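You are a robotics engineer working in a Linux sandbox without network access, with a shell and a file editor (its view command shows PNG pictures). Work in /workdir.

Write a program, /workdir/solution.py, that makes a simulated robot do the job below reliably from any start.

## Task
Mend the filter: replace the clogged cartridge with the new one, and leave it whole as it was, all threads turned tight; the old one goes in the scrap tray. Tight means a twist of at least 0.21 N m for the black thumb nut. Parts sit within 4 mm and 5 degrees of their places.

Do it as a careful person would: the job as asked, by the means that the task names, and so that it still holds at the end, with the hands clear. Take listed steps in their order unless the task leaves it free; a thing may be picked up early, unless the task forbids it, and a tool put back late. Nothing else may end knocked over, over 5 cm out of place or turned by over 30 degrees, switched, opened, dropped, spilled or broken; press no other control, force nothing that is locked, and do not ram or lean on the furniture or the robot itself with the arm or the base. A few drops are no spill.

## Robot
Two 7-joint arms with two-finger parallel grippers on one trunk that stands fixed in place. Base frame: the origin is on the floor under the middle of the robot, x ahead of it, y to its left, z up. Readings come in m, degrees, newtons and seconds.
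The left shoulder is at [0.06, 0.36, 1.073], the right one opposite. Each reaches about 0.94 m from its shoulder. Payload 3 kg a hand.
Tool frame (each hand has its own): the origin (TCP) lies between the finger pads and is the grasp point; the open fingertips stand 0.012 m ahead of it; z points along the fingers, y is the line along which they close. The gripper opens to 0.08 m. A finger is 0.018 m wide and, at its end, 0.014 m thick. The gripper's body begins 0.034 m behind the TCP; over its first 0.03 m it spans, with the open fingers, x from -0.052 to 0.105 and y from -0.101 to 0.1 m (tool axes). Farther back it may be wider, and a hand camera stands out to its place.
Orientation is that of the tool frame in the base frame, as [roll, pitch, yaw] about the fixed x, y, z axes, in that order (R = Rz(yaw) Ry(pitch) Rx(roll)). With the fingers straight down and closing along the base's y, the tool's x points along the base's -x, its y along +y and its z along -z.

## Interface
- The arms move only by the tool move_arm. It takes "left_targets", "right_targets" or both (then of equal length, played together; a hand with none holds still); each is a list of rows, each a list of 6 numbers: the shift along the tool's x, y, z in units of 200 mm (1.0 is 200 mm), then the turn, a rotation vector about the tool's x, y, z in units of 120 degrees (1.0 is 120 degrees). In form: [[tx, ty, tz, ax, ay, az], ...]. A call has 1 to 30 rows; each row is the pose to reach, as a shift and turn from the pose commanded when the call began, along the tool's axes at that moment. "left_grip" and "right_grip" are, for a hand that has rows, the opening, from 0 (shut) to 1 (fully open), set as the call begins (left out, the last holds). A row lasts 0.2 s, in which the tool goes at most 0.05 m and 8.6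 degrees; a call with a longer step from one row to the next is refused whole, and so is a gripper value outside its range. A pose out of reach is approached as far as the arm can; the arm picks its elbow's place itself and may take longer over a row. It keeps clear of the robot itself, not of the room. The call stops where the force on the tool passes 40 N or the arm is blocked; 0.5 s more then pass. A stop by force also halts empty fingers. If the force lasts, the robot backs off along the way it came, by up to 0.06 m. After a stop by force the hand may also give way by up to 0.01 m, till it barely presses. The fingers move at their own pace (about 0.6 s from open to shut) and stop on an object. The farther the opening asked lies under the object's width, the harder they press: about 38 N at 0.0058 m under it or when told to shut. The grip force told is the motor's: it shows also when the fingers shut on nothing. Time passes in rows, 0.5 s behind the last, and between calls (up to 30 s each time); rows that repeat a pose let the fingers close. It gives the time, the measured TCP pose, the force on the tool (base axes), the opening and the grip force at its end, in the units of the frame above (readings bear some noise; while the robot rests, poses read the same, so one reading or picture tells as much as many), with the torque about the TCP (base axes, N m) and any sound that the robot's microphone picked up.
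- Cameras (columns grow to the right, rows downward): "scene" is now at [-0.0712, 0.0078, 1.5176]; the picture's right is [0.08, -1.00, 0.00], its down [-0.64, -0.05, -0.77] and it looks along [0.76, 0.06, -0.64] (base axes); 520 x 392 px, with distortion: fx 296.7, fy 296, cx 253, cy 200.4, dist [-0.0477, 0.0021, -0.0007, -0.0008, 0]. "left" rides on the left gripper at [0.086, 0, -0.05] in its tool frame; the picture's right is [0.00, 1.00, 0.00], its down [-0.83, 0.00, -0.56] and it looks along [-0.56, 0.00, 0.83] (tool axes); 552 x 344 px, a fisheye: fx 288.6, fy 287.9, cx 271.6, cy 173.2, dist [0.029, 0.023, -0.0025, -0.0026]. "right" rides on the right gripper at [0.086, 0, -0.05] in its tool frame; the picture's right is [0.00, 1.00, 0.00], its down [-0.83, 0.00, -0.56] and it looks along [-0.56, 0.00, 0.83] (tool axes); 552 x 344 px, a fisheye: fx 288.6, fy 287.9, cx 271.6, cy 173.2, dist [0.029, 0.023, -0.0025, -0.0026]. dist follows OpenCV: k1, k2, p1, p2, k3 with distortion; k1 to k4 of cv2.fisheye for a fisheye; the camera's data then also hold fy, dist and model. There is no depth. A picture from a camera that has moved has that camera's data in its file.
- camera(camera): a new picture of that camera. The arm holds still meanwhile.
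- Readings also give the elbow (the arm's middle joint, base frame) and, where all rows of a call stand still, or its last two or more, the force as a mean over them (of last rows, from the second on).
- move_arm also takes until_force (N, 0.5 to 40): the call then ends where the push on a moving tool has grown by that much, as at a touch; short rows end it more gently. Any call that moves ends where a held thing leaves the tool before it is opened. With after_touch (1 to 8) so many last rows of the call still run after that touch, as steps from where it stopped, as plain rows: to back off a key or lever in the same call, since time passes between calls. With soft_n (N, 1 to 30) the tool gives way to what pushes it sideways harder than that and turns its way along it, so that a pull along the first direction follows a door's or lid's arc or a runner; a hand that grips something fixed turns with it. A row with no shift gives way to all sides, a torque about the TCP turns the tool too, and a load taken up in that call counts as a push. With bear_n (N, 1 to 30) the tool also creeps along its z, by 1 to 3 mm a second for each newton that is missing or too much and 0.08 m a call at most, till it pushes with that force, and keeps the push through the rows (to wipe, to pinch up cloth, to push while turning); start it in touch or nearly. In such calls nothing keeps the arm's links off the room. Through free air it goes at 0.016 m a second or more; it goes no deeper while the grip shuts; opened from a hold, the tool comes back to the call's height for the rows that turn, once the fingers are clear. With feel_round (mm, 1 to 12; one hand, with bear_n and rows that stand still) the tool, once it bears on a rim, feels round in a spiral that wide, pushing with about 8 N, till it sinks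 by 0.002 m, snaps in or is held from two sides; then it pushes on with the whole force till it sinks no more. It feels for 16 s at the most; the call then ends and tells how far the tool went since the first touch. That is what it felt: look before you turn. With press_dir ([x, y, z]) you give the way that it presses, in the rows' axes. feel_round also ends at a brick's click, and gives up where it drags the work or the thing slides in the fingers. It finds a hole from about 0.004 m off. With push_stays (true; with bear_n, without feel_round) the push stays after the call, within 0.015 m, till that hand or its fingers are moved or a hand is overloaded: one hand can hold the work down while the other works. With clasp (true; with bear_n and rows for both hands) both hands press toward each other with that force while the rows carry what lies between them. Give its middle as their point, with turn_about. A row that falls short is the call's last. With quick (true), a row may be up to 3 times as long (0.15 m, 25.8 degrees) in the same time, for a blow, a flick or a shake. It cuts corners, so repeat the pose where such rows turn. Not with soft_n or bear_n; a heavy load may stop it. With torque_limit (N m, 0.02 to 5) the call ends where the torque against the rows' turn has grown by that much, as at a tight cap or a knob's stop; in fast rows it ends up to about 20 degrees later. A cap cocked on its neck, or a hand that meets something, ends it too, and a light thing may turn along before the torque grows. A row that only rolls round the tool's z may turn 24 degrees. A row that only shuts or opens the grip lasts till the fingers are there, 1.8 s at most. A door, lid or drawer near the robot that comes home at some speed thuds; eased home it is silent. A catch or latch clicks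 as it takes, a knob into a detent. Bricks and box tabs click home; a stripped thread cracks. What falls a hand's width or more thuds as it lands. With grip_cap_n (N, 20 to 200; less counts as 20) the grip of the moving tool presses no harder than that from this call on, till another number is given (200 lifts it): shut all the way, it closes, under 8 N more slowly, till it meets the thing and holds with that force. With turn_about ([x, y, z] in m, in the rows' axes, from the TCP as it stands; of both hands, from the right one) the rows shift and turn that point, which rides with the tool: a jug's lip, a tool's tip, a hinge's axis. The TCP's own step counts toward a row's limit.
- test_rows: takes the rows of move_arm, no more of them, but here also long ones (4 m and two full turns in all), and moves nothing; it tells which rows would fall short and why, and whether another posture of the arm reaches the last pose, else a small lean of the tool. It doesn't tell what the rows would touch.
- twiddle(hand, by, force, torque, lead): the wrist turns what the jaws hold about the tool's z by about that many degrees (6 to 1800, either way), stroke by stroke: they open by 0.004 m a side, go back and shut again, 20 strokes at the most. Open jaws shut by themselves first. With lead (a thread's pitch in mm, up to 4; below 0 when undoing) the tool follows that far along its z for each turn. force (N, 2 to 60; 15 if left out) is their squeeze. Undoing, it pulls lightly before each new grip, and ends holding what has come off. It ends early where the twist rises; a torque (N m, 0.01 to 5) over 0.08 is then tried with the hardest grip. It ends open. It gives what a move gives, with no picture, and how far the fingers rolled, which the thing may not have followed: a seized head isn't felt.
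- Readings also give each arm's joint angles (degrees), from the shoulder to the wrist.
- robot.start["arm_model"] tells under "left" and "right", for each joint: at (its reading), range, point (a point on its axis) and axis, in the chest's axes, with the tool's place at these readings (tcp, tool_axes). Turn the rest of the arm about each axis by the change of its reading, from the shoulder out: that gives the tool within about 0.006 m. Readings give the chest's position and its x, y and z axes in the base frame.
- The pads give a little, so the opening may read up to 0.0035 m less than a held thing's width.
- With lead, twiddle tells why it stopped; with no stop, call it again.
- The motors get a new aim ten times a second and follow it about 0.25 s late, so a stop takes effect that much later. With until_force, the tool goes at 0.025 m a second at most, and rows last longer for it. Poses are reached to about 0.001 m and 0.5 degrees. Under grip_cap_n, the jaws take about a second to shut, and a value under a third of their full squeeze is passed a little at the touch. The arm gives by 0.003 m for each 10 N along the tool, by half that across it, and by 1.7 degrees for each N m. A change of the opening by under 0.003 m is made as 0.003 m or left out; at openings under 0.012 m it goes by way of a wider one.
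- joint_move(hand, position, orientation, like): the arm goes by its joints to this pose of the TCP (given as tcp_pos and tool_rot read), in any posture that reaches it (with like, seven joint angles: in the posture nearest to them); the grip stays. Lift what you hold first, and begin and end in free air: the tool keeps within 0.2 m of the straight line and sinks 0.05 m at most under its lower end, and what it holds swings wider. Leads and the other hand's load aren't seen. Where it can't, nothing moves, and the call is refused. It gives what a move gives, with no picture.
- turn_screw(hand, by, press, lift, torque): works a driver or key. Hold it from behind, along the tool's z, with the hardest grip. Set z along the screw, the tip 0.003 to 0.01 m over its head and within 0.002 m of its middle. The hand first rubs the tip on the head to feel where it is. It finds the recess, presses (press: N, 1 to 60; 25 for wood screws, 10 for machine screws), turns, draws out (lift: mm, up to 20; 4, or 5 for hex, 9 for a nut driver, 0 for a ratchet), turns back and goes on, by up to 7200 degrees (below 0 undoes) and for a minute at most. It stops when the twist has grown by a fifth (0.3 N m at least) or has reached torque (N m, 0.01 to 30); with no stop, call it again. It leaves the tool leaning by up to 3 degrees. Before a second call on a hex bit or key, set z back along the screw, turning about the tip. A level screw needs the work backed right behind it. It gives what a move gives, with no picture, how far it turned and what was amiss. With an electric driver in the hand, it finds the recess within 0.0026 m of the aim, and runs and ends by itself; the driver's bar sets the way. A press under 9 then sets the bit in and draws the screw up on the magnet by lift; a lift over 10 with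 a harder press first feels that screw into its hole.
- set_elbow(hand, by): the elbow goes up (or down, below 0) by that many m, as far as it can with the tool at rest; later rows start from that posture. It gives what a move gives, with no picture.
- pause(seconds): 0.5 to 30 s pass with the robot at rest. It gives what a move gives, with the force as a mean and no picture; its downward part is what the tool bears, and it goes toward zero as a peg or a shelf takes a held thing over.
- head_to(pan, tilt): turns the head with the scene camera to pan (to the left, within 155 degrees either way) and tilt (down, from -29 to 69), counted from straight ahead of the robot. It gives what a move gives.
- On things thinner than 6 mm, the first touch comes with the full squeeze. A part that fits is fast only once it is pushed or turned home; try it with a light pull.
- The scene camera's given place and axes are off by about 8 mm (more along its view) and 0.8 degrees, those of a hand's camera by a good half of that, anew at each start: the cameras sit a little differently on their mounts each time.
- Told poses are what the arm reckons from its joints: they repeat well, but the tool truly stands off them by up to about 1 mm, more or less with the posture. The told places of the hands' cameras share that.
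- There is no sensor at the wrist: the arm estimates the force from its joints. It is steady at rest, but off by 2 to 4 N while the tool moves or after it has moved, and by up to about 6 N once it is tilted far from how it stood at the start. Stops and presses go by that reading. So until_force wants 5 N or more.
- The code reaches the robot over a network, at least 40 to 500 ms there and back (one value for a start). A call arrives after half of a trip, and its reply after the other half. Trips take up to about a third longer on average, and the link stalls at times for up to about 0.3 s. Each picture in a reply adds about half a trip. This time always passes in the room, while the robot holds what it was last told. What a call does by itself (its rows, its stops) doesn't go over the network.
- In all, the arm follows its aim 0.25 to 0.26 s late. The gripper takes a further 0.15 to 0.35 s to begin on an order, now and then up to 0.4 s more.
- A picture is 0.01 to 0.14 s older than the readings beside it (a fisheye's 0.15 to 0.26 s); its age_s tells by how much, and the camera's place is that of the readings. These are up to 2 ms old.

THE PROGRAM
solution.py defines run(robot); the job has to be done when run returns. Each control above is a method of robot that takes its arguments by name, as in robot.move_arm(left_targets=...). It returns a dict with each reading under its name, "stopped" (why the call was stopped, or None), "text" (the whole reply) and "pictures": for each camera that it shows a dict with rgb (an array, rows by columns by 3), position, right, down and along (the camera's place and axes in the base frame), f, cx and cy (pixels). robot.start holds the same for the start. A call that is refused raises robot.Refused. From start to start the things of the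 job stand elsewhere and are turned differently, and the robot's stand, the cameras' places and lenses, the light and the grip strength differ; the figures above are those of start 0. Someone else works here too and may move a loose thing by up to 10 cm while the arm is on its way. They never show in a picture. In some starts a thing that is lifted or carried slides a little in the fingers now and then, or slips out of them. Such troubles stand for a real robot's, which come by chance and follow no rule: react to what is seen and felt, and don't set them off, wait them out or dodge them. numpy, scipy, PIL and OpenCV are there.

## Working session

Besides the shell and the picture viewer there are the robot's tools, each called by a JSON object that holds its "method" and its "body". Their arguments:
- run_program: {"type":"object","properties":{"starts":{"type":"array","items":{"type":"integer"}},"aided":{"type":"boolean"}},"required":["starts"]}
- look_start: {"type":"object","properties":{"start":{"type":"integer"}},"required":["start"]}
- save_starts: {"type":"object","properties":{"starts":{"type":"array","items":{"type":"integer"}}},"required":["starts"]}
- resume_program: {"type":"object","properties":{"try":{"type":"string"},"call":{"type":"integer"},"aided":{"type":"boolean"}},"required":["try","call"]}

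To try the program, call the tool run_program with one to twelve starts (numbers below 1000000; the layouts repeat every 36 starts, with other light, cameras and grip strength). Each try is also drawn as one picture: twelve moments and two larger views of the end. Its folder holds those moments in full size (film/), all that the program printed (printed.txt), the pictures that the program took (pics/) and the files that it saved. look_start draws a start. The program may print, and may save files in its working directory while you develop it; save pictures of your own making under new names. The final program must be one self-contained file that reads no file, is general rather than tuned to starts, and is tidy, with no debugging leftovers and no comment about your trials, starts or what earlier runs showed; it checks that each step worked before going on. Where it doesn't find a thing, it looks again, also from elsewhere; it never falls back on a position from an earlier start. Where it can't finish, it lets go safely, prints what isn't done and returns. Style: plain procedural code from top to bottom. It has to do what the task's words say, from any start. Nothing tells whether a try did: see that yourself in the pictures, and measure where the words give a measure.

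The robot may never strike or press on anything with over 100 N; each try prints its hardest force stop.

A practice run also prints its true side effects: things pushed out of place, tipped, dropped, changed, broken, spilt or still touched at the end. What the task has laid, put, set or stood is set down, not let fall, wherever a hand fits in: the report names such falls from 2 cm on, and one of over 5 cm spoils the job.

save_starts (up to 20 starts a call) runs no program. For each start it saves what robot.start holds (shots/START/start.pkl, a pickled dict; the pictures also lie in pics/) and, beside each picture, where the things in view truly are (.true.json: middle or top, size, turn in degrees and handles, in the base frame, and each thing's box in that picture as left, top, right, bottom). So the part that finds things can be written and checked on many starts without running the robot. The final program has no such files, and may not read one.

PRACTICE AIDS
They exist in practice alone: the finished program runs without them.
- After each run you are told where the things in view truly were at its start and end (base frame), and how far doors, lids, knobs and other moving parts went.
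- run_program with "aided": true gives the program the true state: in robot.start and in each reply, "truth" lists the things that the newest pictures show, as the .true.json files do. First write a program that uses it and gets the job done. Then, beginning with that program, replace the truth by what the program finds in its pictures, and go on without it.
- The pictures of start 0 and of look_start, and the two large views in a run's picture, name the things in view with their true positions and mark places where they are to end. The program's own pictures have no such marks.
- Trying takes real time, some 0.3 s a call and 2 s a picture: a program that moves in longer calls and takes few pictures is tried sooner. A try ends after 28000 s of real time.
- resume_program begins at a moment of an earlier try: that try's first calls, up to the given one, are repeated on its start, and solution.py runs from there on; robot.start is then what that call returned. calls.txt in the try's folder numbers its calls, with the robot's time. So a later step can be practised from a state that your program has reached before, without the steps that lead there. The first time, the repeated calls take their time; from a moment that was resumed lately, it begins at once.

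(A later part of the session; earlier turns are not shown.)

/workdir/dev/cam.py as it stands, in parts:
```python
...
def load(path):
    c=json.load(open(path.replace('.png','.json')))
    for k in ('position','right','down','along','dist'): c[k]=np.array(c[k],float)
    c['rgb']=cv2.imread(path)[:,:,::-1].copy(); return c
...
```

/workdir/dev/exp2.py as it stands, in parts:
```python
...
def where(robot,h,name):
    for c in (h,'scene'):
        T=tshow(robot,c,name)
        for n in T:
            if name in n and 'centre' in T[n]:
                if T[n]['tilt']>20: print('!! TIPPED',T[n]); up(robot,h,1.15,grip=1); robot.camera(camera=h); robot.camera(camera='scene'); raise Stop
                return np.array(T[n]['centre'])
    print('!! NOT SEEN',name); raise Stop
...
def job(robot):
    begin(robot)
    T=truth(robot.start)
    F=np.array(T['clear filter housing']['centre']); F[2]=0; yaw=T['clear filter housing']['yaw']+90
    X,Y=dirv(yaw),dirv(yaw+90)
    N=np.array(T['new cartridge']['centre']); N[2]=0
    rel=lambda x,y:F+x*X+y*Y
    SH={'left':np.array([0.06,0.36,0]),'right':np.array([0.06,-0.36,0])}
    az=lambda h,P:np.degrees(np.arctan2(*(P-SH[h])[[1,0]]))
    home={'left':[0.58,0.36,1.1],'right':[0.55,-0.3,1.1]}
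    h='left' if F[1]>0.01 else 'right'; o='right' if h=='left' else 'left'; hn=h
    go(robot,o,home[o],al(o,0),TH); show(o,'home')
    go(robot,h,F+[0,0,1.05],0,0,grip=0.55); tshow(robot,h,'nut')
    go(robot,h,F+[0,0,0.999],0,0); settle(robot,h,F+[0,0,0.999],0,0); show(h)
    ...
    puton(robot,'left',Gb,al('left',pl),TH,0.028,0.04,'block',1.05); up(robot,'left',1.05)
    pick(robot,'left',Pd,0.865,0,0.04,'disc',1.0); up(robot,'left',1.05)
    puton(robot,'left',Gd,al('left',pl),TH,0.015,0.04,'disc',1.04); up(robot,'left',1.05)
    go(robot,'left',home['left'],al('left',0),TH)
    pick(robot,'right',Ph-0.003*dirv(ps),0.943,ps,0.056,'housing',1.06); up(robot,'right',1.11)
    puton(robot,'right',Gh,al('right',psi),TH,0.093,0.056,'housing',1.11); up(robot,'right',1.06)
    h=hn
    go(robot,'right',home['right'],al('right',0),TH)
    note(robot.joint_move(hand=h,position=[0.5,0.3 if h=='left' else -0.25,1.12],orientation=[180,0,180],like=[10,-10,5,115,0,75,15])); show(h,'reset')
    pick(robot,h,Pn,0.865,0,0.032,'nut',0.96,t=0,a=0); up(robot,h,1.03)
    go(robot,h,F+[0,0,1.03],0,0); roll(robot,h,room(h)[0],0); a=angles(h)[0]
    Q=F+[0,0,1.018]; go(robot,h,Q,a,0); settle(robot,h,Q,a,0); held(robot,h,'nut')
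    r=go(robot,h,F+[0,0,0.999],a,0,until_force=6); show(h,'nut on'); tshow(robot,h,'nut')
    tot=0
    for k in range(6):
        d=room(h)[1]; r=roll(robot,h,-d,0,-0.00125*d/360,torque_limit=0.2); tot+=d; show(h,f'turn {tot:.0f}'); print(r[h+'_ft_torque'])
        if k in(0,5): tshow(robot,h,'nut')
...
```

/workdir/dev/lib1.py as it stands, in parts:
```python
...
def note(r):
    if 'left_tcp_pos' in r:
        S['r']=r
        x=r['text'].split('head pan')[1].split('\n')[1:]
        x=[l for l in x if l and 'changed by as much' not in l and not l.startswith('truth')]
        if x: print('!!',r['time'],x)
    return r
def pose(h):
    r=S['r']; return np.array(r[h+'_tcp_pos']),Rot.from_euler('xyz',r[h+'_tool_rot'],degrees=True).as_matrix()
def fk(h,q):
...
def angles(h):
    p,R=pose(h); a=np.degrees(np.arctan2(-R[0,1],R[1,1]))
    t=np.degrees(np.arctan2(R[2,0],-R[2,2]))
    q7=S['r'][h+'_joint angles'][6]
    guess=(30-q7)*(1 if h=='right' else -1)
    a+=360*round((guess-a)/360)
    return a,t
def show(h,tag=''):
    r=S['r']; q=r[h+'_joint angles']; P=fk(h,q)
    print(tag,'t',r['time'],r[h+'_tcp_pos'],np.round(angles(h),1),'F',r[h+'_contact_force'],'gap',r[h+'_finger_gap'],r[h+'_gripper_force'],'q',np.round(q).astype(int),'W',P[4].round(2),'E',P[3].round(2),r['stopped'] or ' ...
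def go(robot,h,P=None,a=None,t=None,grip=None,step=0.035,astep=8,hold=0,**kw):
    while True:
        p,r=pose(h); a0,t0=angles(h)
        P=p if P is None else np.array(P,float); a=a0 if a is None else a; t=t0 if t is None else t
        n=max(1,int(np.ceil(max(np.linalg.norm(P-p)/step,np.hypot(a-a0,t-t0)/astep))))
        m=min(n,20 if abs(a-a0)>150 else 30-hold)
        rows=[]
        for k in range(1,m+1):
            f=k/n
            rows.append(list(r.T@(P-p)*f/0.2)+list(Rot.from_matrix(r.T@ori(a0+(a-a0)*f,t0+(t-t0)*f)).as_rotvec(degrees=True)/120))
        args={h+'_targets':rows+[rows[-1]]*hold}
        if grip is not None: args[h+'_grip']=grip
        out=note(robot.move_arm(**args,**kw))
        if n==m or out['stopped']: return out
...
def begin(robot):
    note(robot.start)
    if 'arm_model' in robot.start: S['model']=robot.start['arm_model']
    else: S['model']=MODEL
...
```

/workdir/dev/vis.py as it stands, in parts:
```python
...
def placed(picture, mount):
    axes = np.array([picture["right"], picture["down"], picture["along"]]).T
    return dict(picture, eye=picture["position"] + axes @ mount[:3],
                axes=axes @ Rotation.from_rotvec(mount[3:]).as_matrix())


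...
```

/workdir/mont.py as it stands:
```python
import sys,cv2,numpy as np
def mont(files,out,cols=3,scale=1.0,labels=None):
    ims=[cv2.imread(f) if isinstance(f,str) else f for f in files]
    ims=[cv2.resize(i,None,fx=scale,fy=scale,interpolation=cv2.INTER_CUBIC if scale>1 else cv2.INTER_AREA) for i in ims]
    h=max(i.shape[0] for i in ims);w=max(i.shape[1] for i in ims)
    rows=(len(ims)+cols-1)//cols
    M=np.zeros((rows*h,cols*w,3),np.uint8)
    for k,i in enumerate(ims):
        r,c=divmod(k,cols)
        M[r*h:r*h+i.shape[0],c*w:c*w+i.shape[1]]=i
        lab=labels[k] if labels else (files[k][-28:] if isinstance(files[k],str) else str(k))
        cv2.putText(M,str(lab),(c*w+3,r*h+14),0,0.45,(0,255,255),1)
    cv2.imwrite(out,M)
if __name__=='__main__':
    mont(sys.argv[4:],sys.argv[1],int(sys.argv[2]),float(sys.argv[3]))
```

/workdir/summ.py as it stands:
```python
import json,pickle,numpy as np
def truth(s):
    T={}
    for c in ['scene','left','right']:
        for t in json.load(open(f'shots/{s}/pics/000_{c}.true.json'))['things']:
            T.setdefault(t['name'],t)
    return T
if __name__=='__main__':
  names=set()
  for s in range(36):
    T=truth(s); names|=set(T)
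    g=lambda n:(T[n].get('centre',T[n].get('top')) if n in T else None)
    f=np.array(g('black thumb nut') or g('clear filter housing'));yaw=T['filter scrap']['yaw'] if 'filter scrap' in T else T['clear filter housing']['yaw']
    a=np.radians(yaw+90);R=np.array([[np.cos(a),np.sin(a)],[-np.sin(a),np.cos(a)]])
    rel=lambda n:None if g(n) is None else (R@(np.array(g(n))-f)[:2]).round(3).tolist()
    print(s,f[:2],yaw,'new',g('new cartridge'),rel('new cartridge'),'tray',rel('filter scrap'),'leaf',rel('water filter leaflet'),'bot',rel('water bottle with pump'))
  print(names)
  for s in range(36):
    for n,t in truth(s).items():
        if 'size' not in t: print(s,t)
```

View /workdir/m1.png

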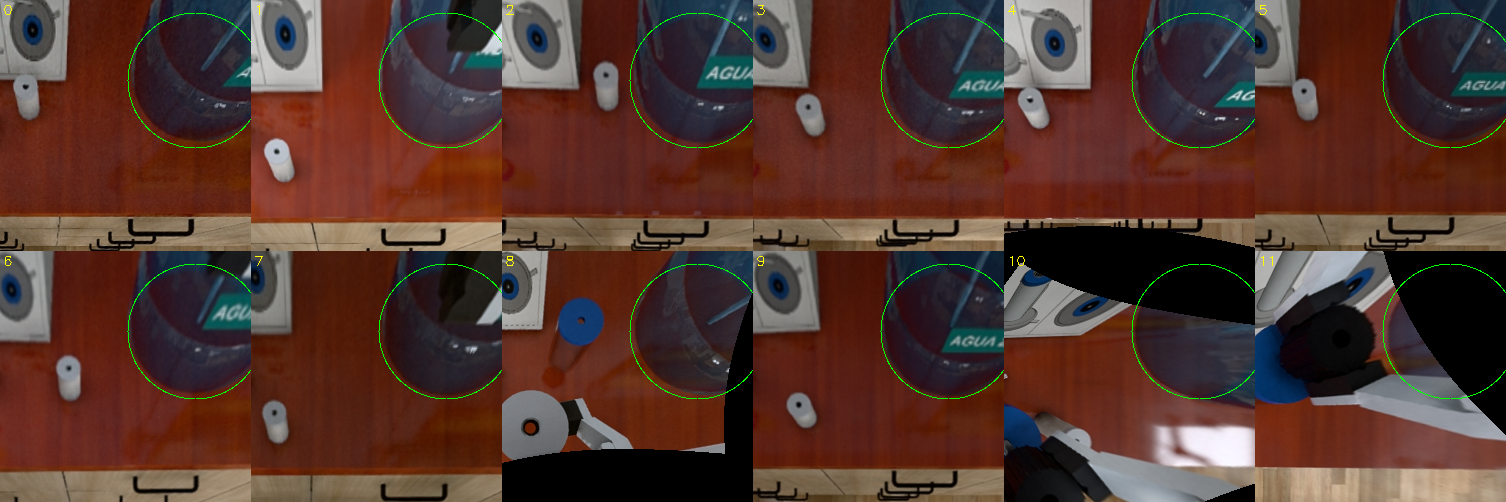

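```bash
cd /workdir && python3 - <<'E'
import json
for s in (11,13):
    for t in json.load(open(f'shots/{s}/pics/000_scene.true.json'))['things']:
        if 'bottle' in t['name'] or 'tray' in t['name'] or 'scrap' in t['name']: print(t)
E
cat > dev/main.py <<'E'
"""Mends the water filter: strips the rod, bins the clogged cartridge and builds the filter up with the new one.

Parts are carried with the fingers leaning forward, which puts the hand's camera straight over their bore.
Only the thumb nut is turned with the fingers straight down. A part's place is the middle of its top face.
"""
import cv2
import numpy as np
from scipy.optimize import least_squares
from scipy.spatial.transform import Rotation

TABLE = 0.85
ROD_TIP = TABLE + 0.149
THREAD_START = TABLE + 0.142
PITCH = 1.25
TIGHT = 0.32
LEAN = 57.0
CELL = 0.004
UP = np.array([0.0, 0.0, 1.0])
AROUND = np.array([[np.cos(a), np.sin(a), 0.0] for a in np.radians(np.arange(0, 360, 4))])
SIDE = {"left": -1, "right": 1}
OTHER = {"left": "right", "right": "left"}

# band: how far the top's colour reaches down the side; seat: the bottom's height over the table on the rod;
# sunk and short: how far the grasp point lies under the top and before the axis.
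FIELDS = ("tint", "radius", "height", "band", "seat", "sunk", "short")
THINGS = {name: dict(zip(FIELDS, row)) for name, row in {
    "clogged cartridge": ("white", 0.02, 0.052, 0.004, 0.024, 0.011, 0.0),
    "new cartridge": ("white", 0.02, 0.052, 0.052, 0.024, 0.011, 0.0),
    "carbon block": ("white", 0.02, 0.04, 0.004, 0.076, 0.012, 0.0),
    "sealing disc": ("blue", 0.02, 0.012, 0.012, 0.116, -0.004, 0.003),
    "housing": ("blue", 0.0285, 0.11, 0.004, 0.024, 0.017, 0.003),
    "thumb nut": ("black", 0.016, 0.018, 0.018, 0.134, 0.0, 0.002),
    "base": ("white", 0.0657, 0.0175, 0.0),
    "tray": ("orange", 0.068, 0.026, 0.026),
}.items()}

# Boxes in the tool frame (x, y, z from and to): palm, box under the palm, camera, wrist.
HAND_BOXES = [(-0.032, 0.032, -0.102, 0.102, -0.105, -0.036), (-0.052, -0.032, -0.03, 0.03, -0.091, -0.052),
              (0.032, 0.111, -0.02, 0.02, -0.089, -0.055), (-0.055, 0.055, -0.055, 0.055, -0.27, -0.12)]
HAND = np.concatenate([np.mgrid[x0:x1:4j, y0:y1:12j, z0:z1:5j].reshape(3, -1).T
                       for x0, x1, y0, y1, z0, z1 in HAND_BOXES])

state = {}


class Stuck(Exception):
    """The job cannot go on."""


class Slipped(Exception):
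    """The carried part has left the fingers."""


def direction(degrees):
    return np.array([np.cos(np.radians(degrees)), np.sin(np.radians(degrees)), 0.0])


def level(point, z):
    return np.array([point[0], point[1], z])


def apart(a, b):
    return np.linalg.norm((np.asarray(a) - b)[..., :2], axis=-1)


# ---------------------------------------------------------------- pictures

def mounted(picture, mount):
    """The picture with its camera's place corrected by a shift and a turn in the camera's own axes."""
    axes = np.array([picture["right"], picture["down"], picture["along"]]).T
    return dict(picture, eye=picture["position"] + axes @ mount[:3],
                axes=axes @ Rotation.from_rotvec(mount[3:]).as_matrix())


def developed(picture, camera):
    """The picture freed of its colour cast, with the camera's best known place."""
    rgb = picture["rgb"].astype(np.float32)
    high, low = rgb.max(2), rgb.min(2)
    greys = rgb[(low > 0.7 * high) & (low > 60) & (high < 250)]
    cast = np.median(greys / greys.mean(1, keepdims=True), axis=0) if len(greys) > 500 else np.ones(3)
    return dict(mounted(picture, state["mount"][camera]), image=(rgb / cast).astype(np.float32), camera=camera)


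def project(view, points):
    x, y, z = np.moveaxis((points - view["eye"]) @ view["axes"], -1, 0)
    k = view["dist"]
    if view["model"] == "fisheye":
        r = np.hypot(x, y) + 1e-9
        t = np.arctan2(r, z)
        scale = t * (1 + k[0] * t**2 + k[1] * t**4 + k[2] * t**6 + k[3] * t**8) / r
        u, v = x * scale, y * scale
    else:
        x, y = x / np.maximum(z, 1e-3), y / np.maximum(z, 1e-3)
        r2 = np.minimum(x * x + y * y, 4)
        scale = 1 + k[0] * r2 + k[1] * r2**2 + k[4] * r2**3
        u = x * scale + 2 * k[2] * x * y + k[3] * (r2 + 2 * x * x)
        v = y * scale + 2 * k[3] * x * y + k[2] * (r2 + 2 * y * y)
    return np.stack([view["cx"] + view["f"] * u, view["cy"] + view["fy"] * v], -1)


def sample(view, points):
    pixels = np.clip(project(view, points), -10, 5000).astype(np.float32)
    return cv2.remap(view["image"], pixels, None, cv2.INTER_LINEAR, borderValue=(np.nan,) * 3)


def tinted(colours, tint):
    r, g, b = np.moveaxis(colours, -1, 0)
    high, low = colours.max(-1), colours.min(-1)
    if tint == "blue":
        return (b > 1.6 * r) & (b > 1.3 * g) & (b > 45)
    if tint == "white":
        return (low > 0.72 * high) & (low > 55)
    if tint == "black":
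        return (high < 75) & (high - low < 20)
    hue = (g - b) / np.maximum(r - b, 1)
    if tint == "orange":
        return (hue > 0.36) & (hue < 0.58) & (b < 0.45 * r) & (r > 60)
    return (hue > -0.03) & (hue < 0.48) & (g < 0.75 * r) & (r > 50)


def grid(centre, z, half, cell):
    steps = cell * np.arange(-round(half / cell), round(half / cell) + 1)
    x, y = np.meshgrid(centre[0] + steps, centre[1] + steps, indexing="ij")
    return np.stack([x, y, np.full_like(x, z)], -1)


def ring(values, inner, outer, cell):
    """The mean of the values over a ring round each cell."""
    count = int(outer / cell) + 1
    distance = cell * np.hypot(*np.mgrid[-count:count + 1, -count:count + 1])
    kernel = ((distance >= inner) & (distance <= outer)).astype(np.float32)
    return cv2.filter2D(np.nan_to_num(values.astype(np.float32)), -1, kernel / kernel.sum())


def peak(score, points):
    index = np.unravel_index(score.argmax(), score.shape)
    return points[index], score[index]


def trace(view, name, top, span):
    """The outline of a round thing near where it is expected: rays in camera axes, and their depths under its top."""
    thing = THINGS[name]
    rim = top + thing["radius"] * AROUND
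    rim[((view["eye"] - rim) * AROUND).sum(1) > 0, 2] -= thing["band"]
    step = 0.5 * np.linalg.norm(top - view["eye"]) / view["f"]
    offsets = step * np.arange(-int(span / step) - 8, int(span / step) + 9)
    colours = sample(view, rim[:, None] + offsets[:, None] * AROUND[:, None])
    own = tinted(colours, thing["tint"])
    change = np.nan_to_num(np.linalg.norm(colours[:, 7:-3] - colours[:, 3:-7], axis=2))
    change *= own[:, :-10] * np.where(own[:, 10:], 0.4, 1.0)
    index = np.clip(change.argmax(1), 1, change.shape[1] - 2)
    before, at, after = (change[np.arange(len(rim)), index + k] for k in (-1, 0, 1))
    good = (np.minimum(before, after) > 0.6 * at) & (np.maximum(before, after) <= at) & (at > 8)
    shift = offsets[index + 5] + 0.5 * step * (before - after) / np.minimum(before - 2 * at + after, -1e-6)
    points = (rim + shift[:, None] * AROUND)[good]
    return (points - view["eye"]) @ view["axes"], points[:, 2] - top[2]


def misfit(view, name, top, outline):
    """How far each traced point lies off the thing's circle, in pixels."""
    rays = outline[0] @ view["axes"].T
    points = view["eye"] + rays * ((top[2] + outline[1] - view["eye"][2]) / rays[:, 2])[:, None]
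    return (apart(points, top) - THINGS[name]["radius"]) * view["f"] / np.linalg.norm(top - view["eye"])


def fit(view, name, top, span=0.006, free_height=False):
    """The thing's place by its outline, and the share of the outline that bears it out."""
    moves = 0.001 * np.eye(3)[:3 if free_height else 2]
    for width in (span, span / 2, 0.001):
        outline = trace(view, name, top, width)
        if len(outline[1]) < 12:
            return top, 0.0
        for scale in (2.0, 0.5):
            top = top + least_squares(lambda shift: misfit(view, name, top + shift @ moves, outline),
                                      np.zeros(len(moves)), loss="cauchy", f_scale=scale).x @ moves
    return top, np.sum(np.abs(misfit(view, name, top, outline)) < 1.2) / len(AROUND)


def likeness(view, name, points, cell):
    """How much the picture looks like the thing's top at each of the points."""
    radius = THINGS[name]["radius"]
    colours = sample(view, points)
    own, wood = tinted(colours, THINGS[name]["tint"]), tinted(colours, "wood")
    if name == "tray":
        return ring(own, 0.02, 0.048, cell) * (1 - ring(own, 0.07, 0.09, cell))
    if name == "base":
        return ring(own, 0.04, 0.06, cell) * ring(wood, 0.072, 0.09, cell)
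    inside = ring(own, 0.008, radius - 0.002, cell)
    if name == "housing":
        return inside * (1 - ring(own, radius + 0.003, radius + 0.01, cell))
    score = inside * ring(wood | tinted(colours, "orange"), radius + 0.003, radius + 0.011, cell)
    if THINGS[name]["tint"] == "white":
        bore = ring(colours[..., 1], 0, 0.003, cell) / (ring(colours[..., 1], 0.008, 0.016, cell) + 1)
        score *= np.clip(3 * (1 - bore), 0, 1)
    return score


def spot(view, name, span):
    """Where the thing stands on the table within the span round its last place, or None."""
    near, thing, cell = state["place"][name], THINGS[name], 0.002
    points = grid(near, TABLE + thing["height"], span + 0.09, cell)
    score = likeness(view, name, points, cell) * (apart(points, near) < span)
    score *= (inland(points) > 0) & (room(points) > 0)
    for other in state["place"].keys() - {name, "tray"} - set(state["stack"]):
        score *= apart(points, place(other)) > 0.03
    for _ in range(3):
        top, value = peak(score, points)
        if value < 0.3:
            return None
        score *= apart(points, top) > thing["radius"]
        if name == "tray":
            blob = tinted(sample(view, points), "orange") & (apart(points, top) < 0.08)
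            corners = cv2.minAreaRect(1000 * points[blob][:, :2].astype(np.float32))
            return level(np.array(corners[0]) / 1000, top[2]) if value > 0.55 else None
        top, share = fit(view, name, top, 0.008)
        ranged = fit(view, name, top, 0.003, True)[0] if name != "base" else top
        if share > 0.3 and abs(ranged[2] - top[2]) < 0.06 * np.linalg.norm(top - view["eye"]):
            return top
    return None


# ---------------------------------------------------------------- the table and what stands on it

def place(name):
    if name not in state["stack"]:
        return state["place"][name]
    return level(state["place"]["base"], TABLE + THINGS[name]["seat"] + THINGS[name]["height"])


def inland(points):
    """How far the points lie within the table's front and left edges."""
    depth, side = points @ direction(state["facing"]), points @ direction(state["facing"] + 90)
    return np.minimum(depth - state["front"], state["end"] - side)


def room(points):
    """How far the points lie from the tall things on the table, such as the leaflet and the bottle."""
    cells = np.round((points - state["corner"])[..., :2] / CELL).astype(int).clip(0, len(state["room"]) - 1)
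    return state["room"][cells[..., 0], cells[..., 1]]


def edge(distances, bare):
    """The distance at which bare table ends most sharply, and how sharply."""
    bins = ((distances - distances.min()) / CELL).astype(int)
    profile = np.bincount(bins, bare) / np.maximum(np.bincount(bins), 1)
    drop = np.convolve(profile, [-1, -1, -1, -1, 1, 1, 1, 1], "valid") / 4
    return distances.min() + CELL * (drop.argmax() + 4), drop.max()


def chart(views):
    """Finds the table's edges, and maps as tall whatever hides its top in all views and is no known thing."""
    base = place("base")
    points = grid(base, TABLE, 0.6, CELL)
    colours = [sample(view, points) for view in views]
    votes = sum(ring(tinted(seen, "wood"), 0, 0.006, CELL) > 0.8 for seen in colours)
    share = votes / np.maximum(sum(np.isfinite(seen[..., 0]) for seen in colours), 1)
    fronts = []
    for facing in range(-70, 71):
        out, side = (base - points) @ direction(facing), (points - base) @ direction(facing + 90)
        strip = (out > 0.07) & (out < 0.4) & (np.abs(side) < 0.22)
        distance, sharpness = edge(out[strip], share[strip])
        fronts.append((sharpness, facing, base @ direction(facing) - distance))
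    _, state["facing"], state["front"] = max(fronts)
    depth, side = points @ direction(state["facing"]) - state["front"], points @ direction(state["facing"] + 90)
    strip = (depth > 0.03) & (depth < 0.25) & ((points - base) @ direction(state["facing"] + 90) > 0.1)
    state["end"] = edge(side[strip], share[strip])[0]
    tall = (share < 0.15) & (inland(points) > 0.025)
    for name in state["place"]:
        tall &= apart(points, place(name)) > THINGS[name]["radius"] + 0.015
    tall = cv2.morphologyEx(tall.astype(np.uint8), cv2.MORPH_OPEN, np.ones((11, 11), np.uint8))
    state["corner"], state["room"] = points[0, 0], CELL * cv2.distanceTransform(1 - tall, cv2.DIST_L2, 5)


def clearance(points, skip=()):
    """The least distance from the points to anything on the table but the skipped things."""
    base, facing = place("base"), state["facing"]
    posts = [(place(name), THINGS[name]["radius"]) for name in state["place"].keys() - skip - {"base"}]
    posts.append((level(base, TABLE + 0.024), THINGS["base"]["radius"]))
    posts += [(level(base + 0.056 * direction(facing) + side * direction(facing + 90), TABLE + 0.082), 0.012)
              for side in (0, 0.025, 0.05, 0.075)]
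    if "rod" not in skip:
        posts.append((level(base, ROD_TIP), 0.005))
    return min(room(points).min(), *(np.maximum(apart(points, top) - radius, points[:, 2] - top[2]).min()
                                     for top, radius in posts))


def attitude(heading, lean):
    return Rotation.from_euler("yz", [lean, heading + 180], degrees=True).as_matrix() @ np.diag([-1.0, 1, -1])


def hand_points(tcp, heading, lean, opening):
    fingers = [[x, side * (opening / 2 + y), z] for side in (-1, 1) for x in (-0.009, 0.009)
               for y, z in ((0, 0.012), (0.014, 0.012), (0, -0.01), (0.02, -0.012), (0.032, -0.034))]
    return tcp + np.vstack([HAND, fingers]) @ attitude(heading, lean).T


def part_points(name, top):
    rim = top + THINGS[name]["radius"] * np.vstack([AROUND[::6], np.zeros(3), 0.5 * AROUND[::12]])
    return np.vstack([rim, rim - THINGS[name]["height"] * UP])


def opening_for(name):
    return min(0.08, 2 * THINGS[name]["radius"] + 0.022)


def grasp_point(name, top, heading):
    return top - THINGS[name]["sunk"] * UP - THINGS[name]["short"] * direction(heading)


def bearing(hand, point):
    x, y = (point - state["shoulder"][hand])[:2]
    return np.degrees(np.arctan2(y, x))


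def nearer_hand(point):
    return min(SIDE, key=lambda hand: apart(point, state["shoulder"][hand]))


def approach(hand, name, top, lean=LEAN):
    """The heading from which the hand best holds a part at this place, its clearance there, and the hand's points."""
    skip = {name} | ({"rod", *state["stack"]} if apart(top, place("base")) < 0.01 else set())
    turns = np.arange(-54, 55, 6)
    headings = bearing(hand, top) + turns if lean else SIDE[hand] * (2 * turns - 110)
    hands = [hand_points(grasp_point(name, top, heading), heading, lean, opening_for(name)) for heading in headings]
    gaps = np.array([clearance(points, skip) for points in hands])
    best = np.argmax(np.minimum(gaps, 0.025) - 0.0002 * np.abs(turns))
    return headings[best], gaps[best], hands[best]


def parking_place(hand, name, lean=LEAN):
    """A free place near the filter, away from the edges and from where the hands are still to go."""
    thing, base = THINGS[name], place("base")
    errands = [(side, "new cartridge", level(base, TABLE + 0.076)) for side in SIDE]
    errands.append(("left", "clogged cartridge", place("tray") + 0.03 * UP))
    errands += [(nearer_hand(place(other)), other, place(other))
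                for other in state["place"].keys() - {name, "base", "tray"} - set(state["stack"])]
    reserved = np.vstack([approach(*errand)[2] for errand in errands])
    spots = grid(base, TABLE + thing["height"], 0.45, 0.015).reshape(-1, 3)
    reach = apart(spots, state["shoulder"][hand])
    spots = spots[(inland(spots) > thing["radius"] + 0.022) & (room(spots) > thing["radius"] + 0.02)
                  & (reach > 0.47) & (reach < (0.82 if lean else 0.74))
                  & (SIDE[hand] * (base - spots) @ direction(state["facing"] + 90) > 0.03)]
    spots = spots[np.argsort(apart(spots, base) + 2.5 * np.maximum(0, 0.075 - inland(spots)))]
    for margin in (0.02, 0.012, 0.006):
        for top in spots:
            in_way = np.maximum(apart(reserved, top) - thing["radius"], reserved[:, 2] - top[2]).min()
            if (in_way > margin and clearance(part_points(name, top), {name}) > margin + 0.005
                    and approach(hand, name, top, lean)[1] > margin):
                return top
    raise Stuck(f"there is no free place for the {name}")


# ---------------------------------------------------------------- moving

def act(control, **arguments):
    """Calls a control of the robot, keeps its readings and notices when the carried part is gone."""
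    reading = state["reading"] = getattr(state["robot"], control)(**arguments)
    if state["held"]:
        hand, name, _ = state["held"]
        if reading[hand + "_finger_gap"] < 2 * THINGS[name]["radius"] - 0.006 or "left the" in str(reading["stopped"]):
            raise Slipped
    return reading["stopped"]


def look(hand):
    act("pause", seconds=0.5)
    return developed(state["robot"].camera(camera=hand)["pictures"][hand], hand)


def tcp(hand):
    return np.array(state["reading"][hand + "_tcp_pos"])


def tool_axes(hand):
    return Rotation.from_euler("xyz", state["reading"][hand + "_tool_rot"], degrees=True).as_matrix()


def stance(hand):
    """The hand's heading and lean. Upright, the heading counts on past a half turn, as the wrist does."""
    axes = tool_axes(hand)
    heading, lean = np.degrees([np.arctan2(axes[0, 1], -axes[1, 1]), np.arctan2(axes[2, 0], -axes[2, 2])])
    if lean < 15:
        heading += 360 * round((SIDE[hand] * (-150 - state["reading"][hand + "_joint angles"][6]) - heading) / 360)
    return np.array([heading, lean])


def move(hand, goal, angles=None, step=0.045, **options):
    """Moves the tool in a straight line, easing in and out. Tells why it was stopped, if it was."""
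    start, axes, first = tcp(hand), tool_axes(hand), stance(hand)
    turn = np.zeros(2) if angles is None else angles - first
    count = 1 + int(1.5 * max(np.linalg.norm(goal - start) / step, np.linalg.norm(turn) / 8))
    if count > 28:
        return (move(hand, (start + goal) / 2, first + turn / 2, step, **options)
                or move(hand, goal, first + turn, step, **options))
    rows = []
    for time in np.arange(1, count + 1) / count:
        share = time * time * (3 - 2 * time)
        twist = Rotation.from_matrix(axes.T @ attitude(*(first + share * turn))).as_rotvec(degrees=True)
        rows.append([*((goal - start) @ axes * share / 0.2).tolist(), *(twist / 120).tolist()])
    return act("move_arm", **{hand + "_targets": rows}, **options)


def settle(hand, goal, angles):
    """Corrects the tool's pose till it is close enough for a fit. Tells whether it is near at least."""
    for _ in range(3):
        if np.linalg.norm(tcp(hand) - goal) < 0.0004 and np.abs(stance(hand) - angles).max() < 0.3:
            break
        move(hand, goal, angles, 0.02)
    return np.linalg.norm(tcp(hand) - goal) < 0.004 and np.abs(stance(hand) - angles).max() < 2


def set_jaws(hand, opening):
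    act("move_arm", **{hand + "_targets": [[0.0] * 6], hand + "_grip": opening / 0.08})


def rise(hand, z, step=0.03):
    if tcp(hand)[2] < z - 0.002:
        move(hand, level(tcp(hand), z), None, step)


def held_top():
    hand, _, offset = state["held"]
    return tcp(hand) + tool_axes(hand) @ offset


def swept_clearance(hand, route):
    """The least clearance of the hand and what it carries along a list of (point, angles)."""
    gaps = []
    carried = state["held"] if state["held"] and state["held"][0] == hand else None
    for (start, first), (goal, last) in zip(route, route[1:]):
        count = 2 + int(max(np.linalg.norm(goal - start) / 0.012, np.linalg.norm(last - first) / 6))
        for share in np.linspace(0, 1, count):
            point, angles = start + share * (goal - start), first + share * (last - first)
            points = hand_points(point, *angles, state["reading"][hand + "_finger_gap"])
            if carried:
                points = np.vstack([points, part_points(carried[1], point + attitude(*angles) @ carried[2])])
            gaps.append(clearance(points, {carried[1]} if carried else set()))
    return min(gaps)


def travel(hand, goal, heading, lean=LEAN):
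    """Goes to a point in free air, straight, or else over the low things and round the tall ones."""
    if state["away"] == OTHER[hand]:
        rest(OTHER[hand])
    state["away"] = hand
    start, end = (tcp(hand), stance(hand)), (goal, np.array([heading, lean]))
    needed = min(0.014, swept_clearance(hand, [start, start]), swept_clearance(hand, [end, end])) - 0.002
    low = max(start[0][2], goal[2])
    routes = [[start, end]]
    for back in (0, 0.05, 0.1):
        for z in np.arange(low, max(low, TABLE + 0.28) + 0.001, 0.02):
            over = [(level(point, z), angles) for point, angles in (start, end)]
            detour = [(point - back * direction(state["facing"]), angles) for point, angles in over if back]
            routes.append([start, over[0], *detour, over[1], end])
    route = next((route for route in routes if swept_clearance(hand, route) > needed), routes[-1])
    for point, angles in route[1:]:
        if np.linalg.norm(point - tcp(hand)) > 0.002 or np.abs(angles - stance(hand)).max() > 1:
            if move(hand, point, angles) and move(hand, point, angles, until_force=12):
                raise Stuck(f"something is in the {hand} hand's way")


def home(hand):
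    return level(state["shoulder"][hand] + 0.44 * direction(0), TABLE + 0.26)


def rest(hand):
    state["away"] = None
    travel(hand, home(hand), 0)
    state["away"] = None


# ---------------------------------------------------------------- finding things

def search(name, span=0.45):
    """Looks for a loose thing from several places along the table's front. Tells whether it was found."""
    along, ahead = direction(state["facing"] + 90), direction(state["facing"])
    for shift, height in ((0, 0.22), (0.12, 0.26), (-0.12, 0.26), (0.3, 0.26), (-0.3, 0.26)):
        side = np.clip(state["place"][name] @ along + shift, place("base") @ along - 0.36, state["end"])
        point = level(side * along + (state["front"] - 0.01) * ahead, TABLE + height)
        hand = nearer_hand(point)
        if state["held"] and state["held"][0] == hand:
            continue
        travel(hand, point, bearing(hand, point))
        found = spot(look(hand), name, span)
        if found is not None:
            state["place"][name] = found
            return True
    return False


def calibrate(hand):
    """Works out how the hand's camera sits from several views of the filter, and gives those views."""
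    rod = place("base")
    heading = approach(hand, "housing", place("housing"))[0]
    views, sightings = [], []
    for back, side, height, turn in ((0.08, 0, 0.24, 0), (0.03, 0.05, 0.19, 20), (0.03, -0.05, 0.19, -20), (0, 0, 0.18, 0)):
        point = rod - back * direction(heading) + side * direction(heading + 90)
        travel(hand, level(point, TABLE + height), heading + turn)
        views.append(look(hand))
        base = spot(views[-1], "base", 0.03 if sightings else 0.15)
        if base is None:
            return []
        lid, share = fit(views[-1], "housing", level(base, place("housing")[2]))
        if share < 0.4:
            return []
        sightings += [(views[-1], name, top[2], trace(views[-1], name, top, 0.001))
                      for name, top in (("base", base), ("housing", lid))]
        rod = state["place"]["base"] = base

    def errors(values):
        misfits = [misfit(mounted(view, values[:6] / 1000), name, level(rod[:2] + values[6:] / 1000, z), outline)
                   for view, name, z, outline in sightings]
        return np.concatenate(misfits + [values[:3] / 5, values[3:6] / 10])

    values = least_squares(errors, np.zeros(8), loss="soft_l1").x
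    values = least_squares(errors, values, loss="cauchy", f_scale=0.7).x
    if np.median(np.abs(errors(values))) > 0.7:
        return []
    state["mount"][hand] = values[:6] / 1000
    state["place"]["base"] = level(rod[:2] + values[6:] / 1000, rod[2])
    return views


def spot_filter(views):
    """Where a blue lid stands over a bright foot in the views taken together, or None."""
    feet, lids = (grid((0.7, 0), TABLE + z, 0.6, CELL) for z in (THINGS["base"]["height"], 0.134))
    score = 0
    for view in views:
        blue = tinted(sample(view, lids), "blue")
        lid = ring(blue, 0.016, 0.026, CELL) * (1 - ring(blue, 0.036, 0.046, CELL))
        score = score + likeness(view, "base", feet, CELL) * cv2.dilate(lid, np.ones((5, 5)))
    base, value = peak(score, feet)
    return base if value > 0.6 else None


def survey():
    """Draws both hands back and leans them, then finds the filter, the table, the tray and the new cartridge."""
    views = [developed(state["robot"].start["pictures"][camera], camera) for camera in ("scene", "left", "right")]
    for hand in SIDE:
        move(hand, tcp(hand) - max(0, tcp(hand)[0] - home(hand)[0]) * direction(0))
        move(hand, home(hand), np.array([0, LEAN]))
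        views.append(look(hand))
    base = spot_filter(views)
    for turn in (35, -25):
        if base is None:
            for hand in SIDE:
                move(hand, home(hand) + 0.06 * UP, np.array([SIDE[hand] * turn, LEAN]))
                views.append(look(hand))
            base = spot_filter(views)
    if base is None:
        raise Stuck("the filter is not to be seen")
    state["place"] = dict.fromkeys(["base", *state["stack"]], base)
    views = views[1:]
    chart(views)
    for hand in sorted(SIDE, key=lambda hand: hand == nearer_hand(base)):
        views += calibrate(hand) or (search("base") and calibrate(hand)) or []
        if not state["mount"][hand].any():
            raise Stuck(f"the {hand} hand's camera does not make out the filter")
    views = [mounted(view, state["mount"][view["camera"]]) for view in views]
    chart(views)
    for name in ("tray", "new cartridge"):
        state["place"][name] = place("base")
        sightings = [top for top in (spot(view, name, 0.55) for view in views[2:]) if top is not None]
        if len(sightings) > 1:
            state["place"][name] = min(sightings, key=lambda top: apart(sightings, top).sum())
        elif not search(name, 0.6):
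            raise Stuck(f"the {name} is not to be seen")
    chart(views)


# ---------------------------------------------------------------- handling parts

def let_go(hand, name):
    """Opens the fingers and lifts them clear of the part, and of the rod if it is near."""
    state["held"] = None
    set_jaws(hand, opening_for(name))
    rise(hand, max(tcp(hand)[2] + 0.045, ROD_TIP + 0.03 if apart(tcp(hand), place("base")) < 0.06 else 0))


def take(name, hand):
    """Grips a part where it stands, on the rod or on the table, and tells whether it holds it."""
    on_rod = name in state["stack"]
    target = "base" if on_rod else name
    top = place(name)
    angles = np.array([approach(hand, name, top)[0], LEAN])
    set_jaws(hand, opening_for(name))
    travel(hand, level(grasp_point(name, top, angles[0]), (ROD_TIP if on_rod else top[2]) + 0.035), *angles)
    seen = spot(look(hand), target, 0.03)
    if seen is None:
        if not search(target):
            raise Stuck(f"the {target} is not to be seen standing on the table")
        return False
    state["place"][target] = seen
    if apart(seen, top) > 0.01:
        return False
    top = place(name)
    goal = grasp_point(name, top, angles[0])
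    move(hand, level(goal, tcp(hand)[2]), angles)
    ready = not move(hand, goal, angles, until_force=14) and settle(hand, goal, angles)
    if ready and not on_rod:
        seen, share = fit(look(hand), name, top, 0.003)
        ready = share > 0.3 and apart(seen, top) < 0.003
    if ready:
        set_jaws(hand, 0)
        if abs(state["reading"][hand + "_finger_gap"] - 2 * THINGS[name]["radius"]) < 0.004:
            state["held"] = hand, name, (top - tcp(hand)) @ tool_axes(hand)
            return True
    let_go(hand, name)
    return False


def lift():
    """Lifts the held part off the table, or off the rod."""
    hand, name, _ = state["held"]
    floor = ROD_TIP if name in state["stack"] else TABLE
    rise(hand, tcp(hand)[2] + floor + 0.015 + THINGS[name]["height"] - held_top()[2], 0.012)
    if held_top()[2] - THINGS[name]["height"] < floor + 0.004:
        raise Stuck(f"the {name} does not come free")
    if name in state["stack"]:
        state["stack"].remove(name)


def set_down(top, lean=LEAN):
    """Stands the held part at a place. Tells whether it came to rest there and was let go."""
    hand, name, offset = state["held"]
    angles = np.array([approach(hand, name, top, lean)[0], lean])
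    goal = top - attitude(*angles) @ offset
    travel(hand, goal + 0.015 * UP, *angles)
    for _ in range(3):
        if not move(hand, goal - 0.0015 * UP, angles, until_force=9) or tcp(hand)[2] < goal[2] + 0.001:
            break
    if tcp(hand)[2] > goal[2] + 0.009:
        rise(hand, tcp(hand)[2] + 0.02)
        return False
    state["place"][name] = level(held_top(), top[2])
    let_go(hand, name)
    return True


def park(lean=LEAN):
    hand, name, _ = state["held"]
    for attempt in range(3):
        top = parking_place(hand, name, lean)
        if set_down(top, lean):
            return True
        state["room"] = np.minimum(state["room"], apart(grid(state["corner"] + 0.6, 0, 0.6, CELL), top))
    raise Stuck(f"the {name} cannot be set down")


def discard():
    """Stands the held cartridge in the tray, and looks whether it is in there."""
    hand, name, _ = state["held"]
    heading = approach(hand, name, place("tray") + 0.03 * UP)[0]
    for _ in range(3):
        travel(hand, level(place("tray") - 0.085 * direction(heading), TABLE + 0.14), heading)
        tray = spot(look(hand), "tray", 0.15)
        if tray is not None:
            state["place"]["tray"] = tray
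        if tray is not None and set_down(level(tray, TABLE + 0.004 + THINGS[name]["height"])):
            return in_tray(name, hand)
    park()
    search("tray")
    return False


def in_tray(name, hand):
    heading = bearing(hand, place(name))
    travel(hand, level(place(name) - 0.06 * direction(heading), TABLE + 0.18), heading)
    view = look(hand)
    for thing in ("tray", name):
        seen = spot(view, thing, 0.15)
        if seen is None and not search(thing):
            raise Stuck(f"the {thing} is not to be seen")
        if seen is not None:
            state["place"][thing] = seen
    return apart(place(name), place("tray")) < 0.035


def aim_at_rod(heading):
    """Brings the held part's bore just over the rod, going by one picture that shows both."""
    hand, name, _ = state["held"]
    thing, angles = THINGS[name], np.array([heading, LEAN])
    z = ROD_TIP + 0.012 + thing["height"]
    for back in np.array([0, 0.03, 0.06]) + (0.095 if name == "housing" else 0.045):
        travel(hand, level(place("base") - back * direction(heading), z) - attitude(*angles) @ state["held"][2], heading)
        view = look(hand)
        top, share = fit(view, name, held_top(), 0.005, True)
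        if share > 0.3:
            state["held"] = hand, name, (top - tcp(hand)) @ tool_axes(hand)
        hidden = project(view, held_top() + (thing["radius"] + 0.001) * AROUND)
        cv2.fillPoly(view["image"], [hidden.round().astype(np.int32)], (np.nan,) * 3)
        base, share = fit(view, "base", place("base"))
        if share < 0.22:
            base = spot(view, "base", 0.15)
        if base is not None:
            moved, state["place"]["base"] = apart(base, place("base")), base
            if moved < 0.01:
                goal = level(base, z) - attitude(*angles) @ state["held"][2]
                move(hand, goal, angles, 0.02)
                move(hand, goal - 0.007 * UP, angles)
                return settle(hand, goal - 0.007 * UP, angles)
    return False


def thread_on():
    """Lowers the held part over the rod, feeling for it where it catches. Tells whether it sits at its place."""
    hand, name, _ = state["held"]
    thing = THINGS[name]
    seat = (THREAD_START if name == "thumb nut" else TABLE + thing["seat"]) + thing["height"]
    angles = np.array([approach(hand, name, level(place("base"), seat))[0], LEAN])
    if aim_at_rod(angles[0]):
        goal = level(place("base"), seat - 0.0015) - attitude(*angles) @ state["held"][2]
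        for attempt in range(6):
            move(hand, goal, angles, until_force=7 if attempt == 0 else 10)
            if held_top()[2] < seat + 0.003:
                released = held_top()
                state["stack"].append(name)
                let_go(hand, name)
                base = spot(look(hand), "base", 0.03)
                if base is not None and apart(base, released) < 0.005:
                    state["place"]["base"] = base
                    return True
                state["stack"].remove(name)
                state["place"][name] = released
                search("base")
                return False
            if attempt % 2 == 0:
                act("move_arm", **{hand + "_targets": [[0.0] * 6] * 3}, bear_n=7, feel_round=4,
                    press_dir=(-UP @ tool_axes(hand)).tolist())
                goal = level(tcp(hand), goal[2])
        rise(hand, tcp(hand)[2] + ROD_TIP + 0.015 + thing["height"] - held_top()[2], 0.012)
    park()
    search("base")
    return False


def recover():
    """Frees the hand after a slip and finds out where the part has gone."""
    hand, name, _ = state["held"]
    top = held_top()
    print(f"The {name} slipped out of the fingers.")
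    let_go(hand, name)
    over_rod = apart(top, place("base")) < 0.008
    if name in state["stack"]:
        state["stack"].remove(name)
    state["place"][name] = level(top, TABLE + THINGS[name]["height"])
    if (over_rod and top[2] - THINGS[name]["height"] < ROD_TIP - 0.004) or not search(name):
        if not over_rod:
            raise Stuck(f"the {name} is not to be seen standing on the table")
        state["stack"].append(name)


def carry(name, hand, deliver):
    """Takes a part and delivers it, beginning anew when it has been moved, has slipped or does not go in."""
    for _ in range(8):
        loose = name not in state["stack"]
        if loose and apart(place(name), state["shoulder"][hand]) > 0.88:
            hand = OTHER[hand]
        try:
            if take(name, hand):
                if deliver is thread_on and not loose:
                    let_go(hand, name)
                    return
                lift()
                if deliver():
                    return
        except Slipped:
            recover()
    raise Stuck(f"the {name} could not be brought to its place")


# ---------------------------------------------------------------- the thumb nut

def reach_nut(hand, top):
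    """Brings the upright, open hand round the nut. Two views from opposite sides give the rod's axis."""
    if stance(hand)[1] > 15:
        rest(hand)
        act("joint_move", hand=hand, position=home(hand).tolist(), orientation=[180, 0, 180],
            like=[5, -10, 5, 120, 0, 70, 15])
    set_jaws(hand, opening_for("thumb nut"))
    for _ in range(4):
        seen = []
        for heading in SIDE[hand] * np.array([-200, -20]):
            travel(hand, level(place("base"), ROD_TIP + 0.045), heading, 0)
            seen.append(spot(look(hand), "base", 0.03))
        if seen[0] is None or seen[1] is None:
            search("base")
            return reach_nut(hand, top) if stance(hand)[1] > 15 else None
        state["place"]["base"] = np.mean(seen, axis=0)
        if apart(*seen) < 0.004:
            goal, angles = level(place("base"), top - 0.003), np.array([SIDE[hand] * -90, 0])
            move(hand, level(goal, tcp(hand)[2]), angles)
            if not move(hand, goal, angles, until_force=12) and settle(hand, goal, angles):
                return
            rise(hand, ROD_TIP + 0.045)
    raise Stuck("the hand does not get round the thumb nut")


def unscrew(hand):
    name = "thumb nut"
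    reach_nut(hand, place(name)[2])
    for _ in range(8):
        stopped = act("twiddle", hand=hand, by=-900, force=25, torque=0.7, lead=-PITCH)
        if "come off" in str(stopped):
            break
    else:
        raise Stuck("the thumb nut does not come off")
    set_jaws(hand, 0)
    state["held"] = hand, name, 0.003 * UP @ tool_axes(hand)
    try:
        lift()
        park(0)
    except Slipped:
        recover()
        if name in state["stack"]:
            unscrew(hand)


def tighten(hand):
    """Screws the nut down till the twist stops it twice running, the second time without giving."""
    lowest = place("thumb nut")[2] - 0.004
    reach_nut(hand, THREAD_START + THINGS["thumb nut"]["height"])
    firm = False
    for _ in range(10):
        rise(hand, lowest)
        before = tcp(hand)[2]
        stopped = act("twiddle", hand=hand, by=60 if firm else 720, force=20, torque=TIGHT, lead=PITCH)
        if firm and "torque" in str(stopped):
            break
        firm = "torque" in str(stopped)
    else:
        raise Stuck("the thumb nut does not turn tight")
    let_go(hand, "thumb nut")


def give_up():
    """Stands a part that is still held on the table, if that can be done."""
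    try:
        if state["held"]:
            hand = state["held"][0]
            park(LEAN if stance(hand)[1] > 15 else 0)
    except (Stuck, Slipped, state["robot"].Refused):
        if state["held"]:
            hand, name, _ = state["held"]
            state["held"] = None
            move(hand, level(tcp(hand), TABLE + 0.015), until_force=8)
            let_go(hand, name)


def run(robot):
    state.clear()
    state.update(robot=robot, reading=robot.start, held=None, away=None,
                 mount={camera: np.zeros(6) for camera in ("scene", "left", "right")},
                 shoulder={hand: np.array(robot.start["arm_model"][hand]["point"][0]) for hand in SIDE},
                 stack=["clogged cartridge", "carbon block", "sealing disc", "housing", "thumb nut"])
    try:
        survey()
        turner = nearer_hand(place("base"))
        unscrew(turner)
        carry("housing", "right", park)
        carry("sealing disc", "left", park)
        carry("carbon block", "left", park)
        carry("clogged cartridge", "left", discard)
        carry("new cartridge", "right", thread_on)
        carry("carbon block", "left", thread_on)
        carry("sealing disc", "left", thread_on)
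        carry("housing", "right", thread_on)
        carry("thumb nut", turner, thread_on)
        tighten(turner)
        print("The filter is mended.")
    except (Stuck, robot.Refused) as reason:
        print(f"The filter is not mended: {reason}. On the rod: {', '.join(state['stack']) or 'nothing'}.")
        give_up()
    if state["away"]:
        rise(state["away"], TABLE + 0.26)
E
```

```text
{'name': 'filter scrap', 'top': [0.751, 0.315, 0.854], 'size': [0.104, 0.084], 'yaw': -90.0}
{'name': 'water bottle with pump', 'centre': [0.798, -0.37, 1.09], 'size': [0.27, 0.347, 0.48], 'yaw': -90.0, 'tilt': 0, 'foot_top_z': [0.85, 1.33], 'box': [341, 93, 445, 218]}
{'name': 'scrap tray', 'centre': [0.751, 0.315, 0.863], 'size': [0.11, 0.09, 0.026], 'yaw': -90.0, 'tilt': 0, 'foot_top_z': [0.85, 0.876], 'box': [193, 184, 225, 204]}
{'name': 'filter scrap', 'top': [0.751, 0.315, 0.854], 'size': [0.104, 0.084], 'yaw': -90.0}
{'name': 'water bottle with pump', 'centre': [0.798, -0.37, 1.09], 'size': [0.27, 0.347, 0.48], 'yaw': -90.0, 'tilt': 0, 'foot_top_z': [0.85, 1.33], 'box': [349, 108, 459, 228]}
{'name': 'scrap tray', 'centre': [0.751, 0.315, 0.863], 'size': [0.11, 0.09, 0.026], 'yaw': -90.0, 'tilt': 0, 'foot_top_z': [0.85, 0.876], 'box': [185, 191, 218, 212]}
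```

```bash
cd /workdir && cat > dev/plantest.py <<'E'
import sys,glob,pickle,time; sys.path.insert(0,'dev'); sys.path.insert(0,'.')
from main import *
from summ import truth
from mont import mont
np.set_printoptions(precision=3,suppress=True,linewidth=200)
ims=[]
for s in map(int,sys.argv[1:]) if len(sys.argv)>1 else range(36):
    T=truth(s); F=np.array(T['clear filter housing']['centre'])
    st=pickle.load(open(f'shots/{s}/start.pkl','rb')); P=st['pictures']
    state.clear(); state.update(reading=st,held=None,away=None,mount={c:np.zeros(6) for c in P},shoulder={h:np.array(st['arm_model'][h]['point'][0]) for h in SIDE},stack=["clogged cartridge", "carbon block", "sealing disc", "housing", "thumb nut"])
    V=[developed(P[c],c) for c in ('left','right','scene')]
    t0=time.time()
    b=spot_filter(V); b=level(F,b[2])
    state['place']=dict.fromkeys(['base',*state['stack']],b)
    chart(V[:2]); X,Y=direction(state['facing']),direction(state['facing']+90)
    rel=lambda p:(int((p-F)@X*1000),int((p-F)@Y*1000))
    o=[s,state['facing'],int((state['front']-F@X)*1000),int((state['end']-F@Y)*1000)]
    for n,tn in (('tray','scrap tray'),('new cartridge','new cartridge')):
        state['place'][n]=b
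        S=[spot(v,n,0.55) for v in V[:2]]
        o+=[n[:3],[None if p is None else int(apart(p,T[tn]['centre'])*1000) for p in S]]
        state['place'][n]=level(T[tn]['centre'],TABLE+THINGS[n]['height'])
    chart(V[:2])
    H=[]
    for n,h,l in (('thumb nut',nearer_hand(b),0),('housing','right',LEAN),('sealing disc','left',LEAN),('carbon block','left',LEAN)):
        p=parking_place(h,n,l); state['stack'].remove(n); state['place'][n]=p
        a=approach(h,n,p); H.append(a[2]); o+=[n[-3:],rel(p),int(a[0]-bearing(h,p)),int(a[1]*1000)]
    for n,h,p in (('clogged cartridge','left',place('clogged cartridge')),('clogged cartridge','left',place('tray')+.03*UP),('new cartridge','right',place('new cartridge')),('clogged cartridge','right',place('clogged cartridge'))):
        a=approach(h,n,p); H.append(a[2]); o+=['|',int(a[0]-bearing(h,p)),int(a[1]*1000)]
    print(*o,round(time.time()-t0,1))
    G=grid(F,.85,.42,.002); i=np.nan_to_num(sample(V[1],G)).clip(0,255).astype(np.uint8)[...,::-1].copy(); i[room(G)==0]//=3; i[abs(inland(G))<.001]=(0,255,0)
    px=lambda p:(int((p[1]-G[0,0,1])/.002),int((p[0]-G[0,0,0])/.002))
    for n in state['place']: cv2.circle(i,px(place(n)),int(THINGS[n]['radius']/.002),(255,255,0),1)
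    for p in H[6]: cv2.circle(i,px(p),0,(0,255,255),1)
    for p in H[1]: cv2.circle(i,px(p),0,(255,0,255),1)
    ims.append(i[::-1,::-1][60:340].copy())
if len(sys.argv)>1: mont(ims,'m1.png',4,labels=sys.argv[1:])
E
python3 dev/plantest.py | sed 's/np.int64//g'
```

```text
Traceback (most recent call last):
  File "/workdir/dev/plantest.py", line 26, in <module>
    p=parking_place(h,n,l); state['stack'].remove(n); state['place'][n]=p
  File "/workdir/dev/main.py", line 350, in parking_place
    raise Stuck(f"there is no free place for the {name}")
main.Stuck: there is no free place for the housing
```

```bash
cd /workdir && sed -i 's/        p=parking_place(h,n,l); state/        try: p=parking_place(h,n,l)\n        except Stuck: p=level(F+[0.3,0,0],.9); o+=["FAIL"]\n        state/' dev/plantest.py && python3 dev/plantest.py 0 1 2 3 13 15 18 28; wc -l dev/main.py
```

```text
0 -45 -310 117 tra [7, 26] new [6, 11] nut (-106, -42) 0 0 FAIL ing (212, 212) 6 24 FAIL isc (212, 212) 0 2 FAIL ock (212, 212) 0 2 | 0 25 | 0 3 | 0 0 | -54 25 4.8
1 0 -144 584 tra [2, 7] new [None, None] nut (-60, -105) 6 24 ing (-15, -315) 0 44 isc (-74, 90) 6 26 ock (-60, 315) 0 34 | 30 25 | 0 3 | 18 16 | 0 24 4.1
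875 dev/main.pyTraceback (most recent call last):
  File "/workdir/dev/plantest.py", line 21, in <module>
    o+=[n[:3],[None if p is None else int(apart(p,T[tn]['centre'])*1000) for p in S]]
                                                  ~^^^^
KeyError: 'scrap tray'
```

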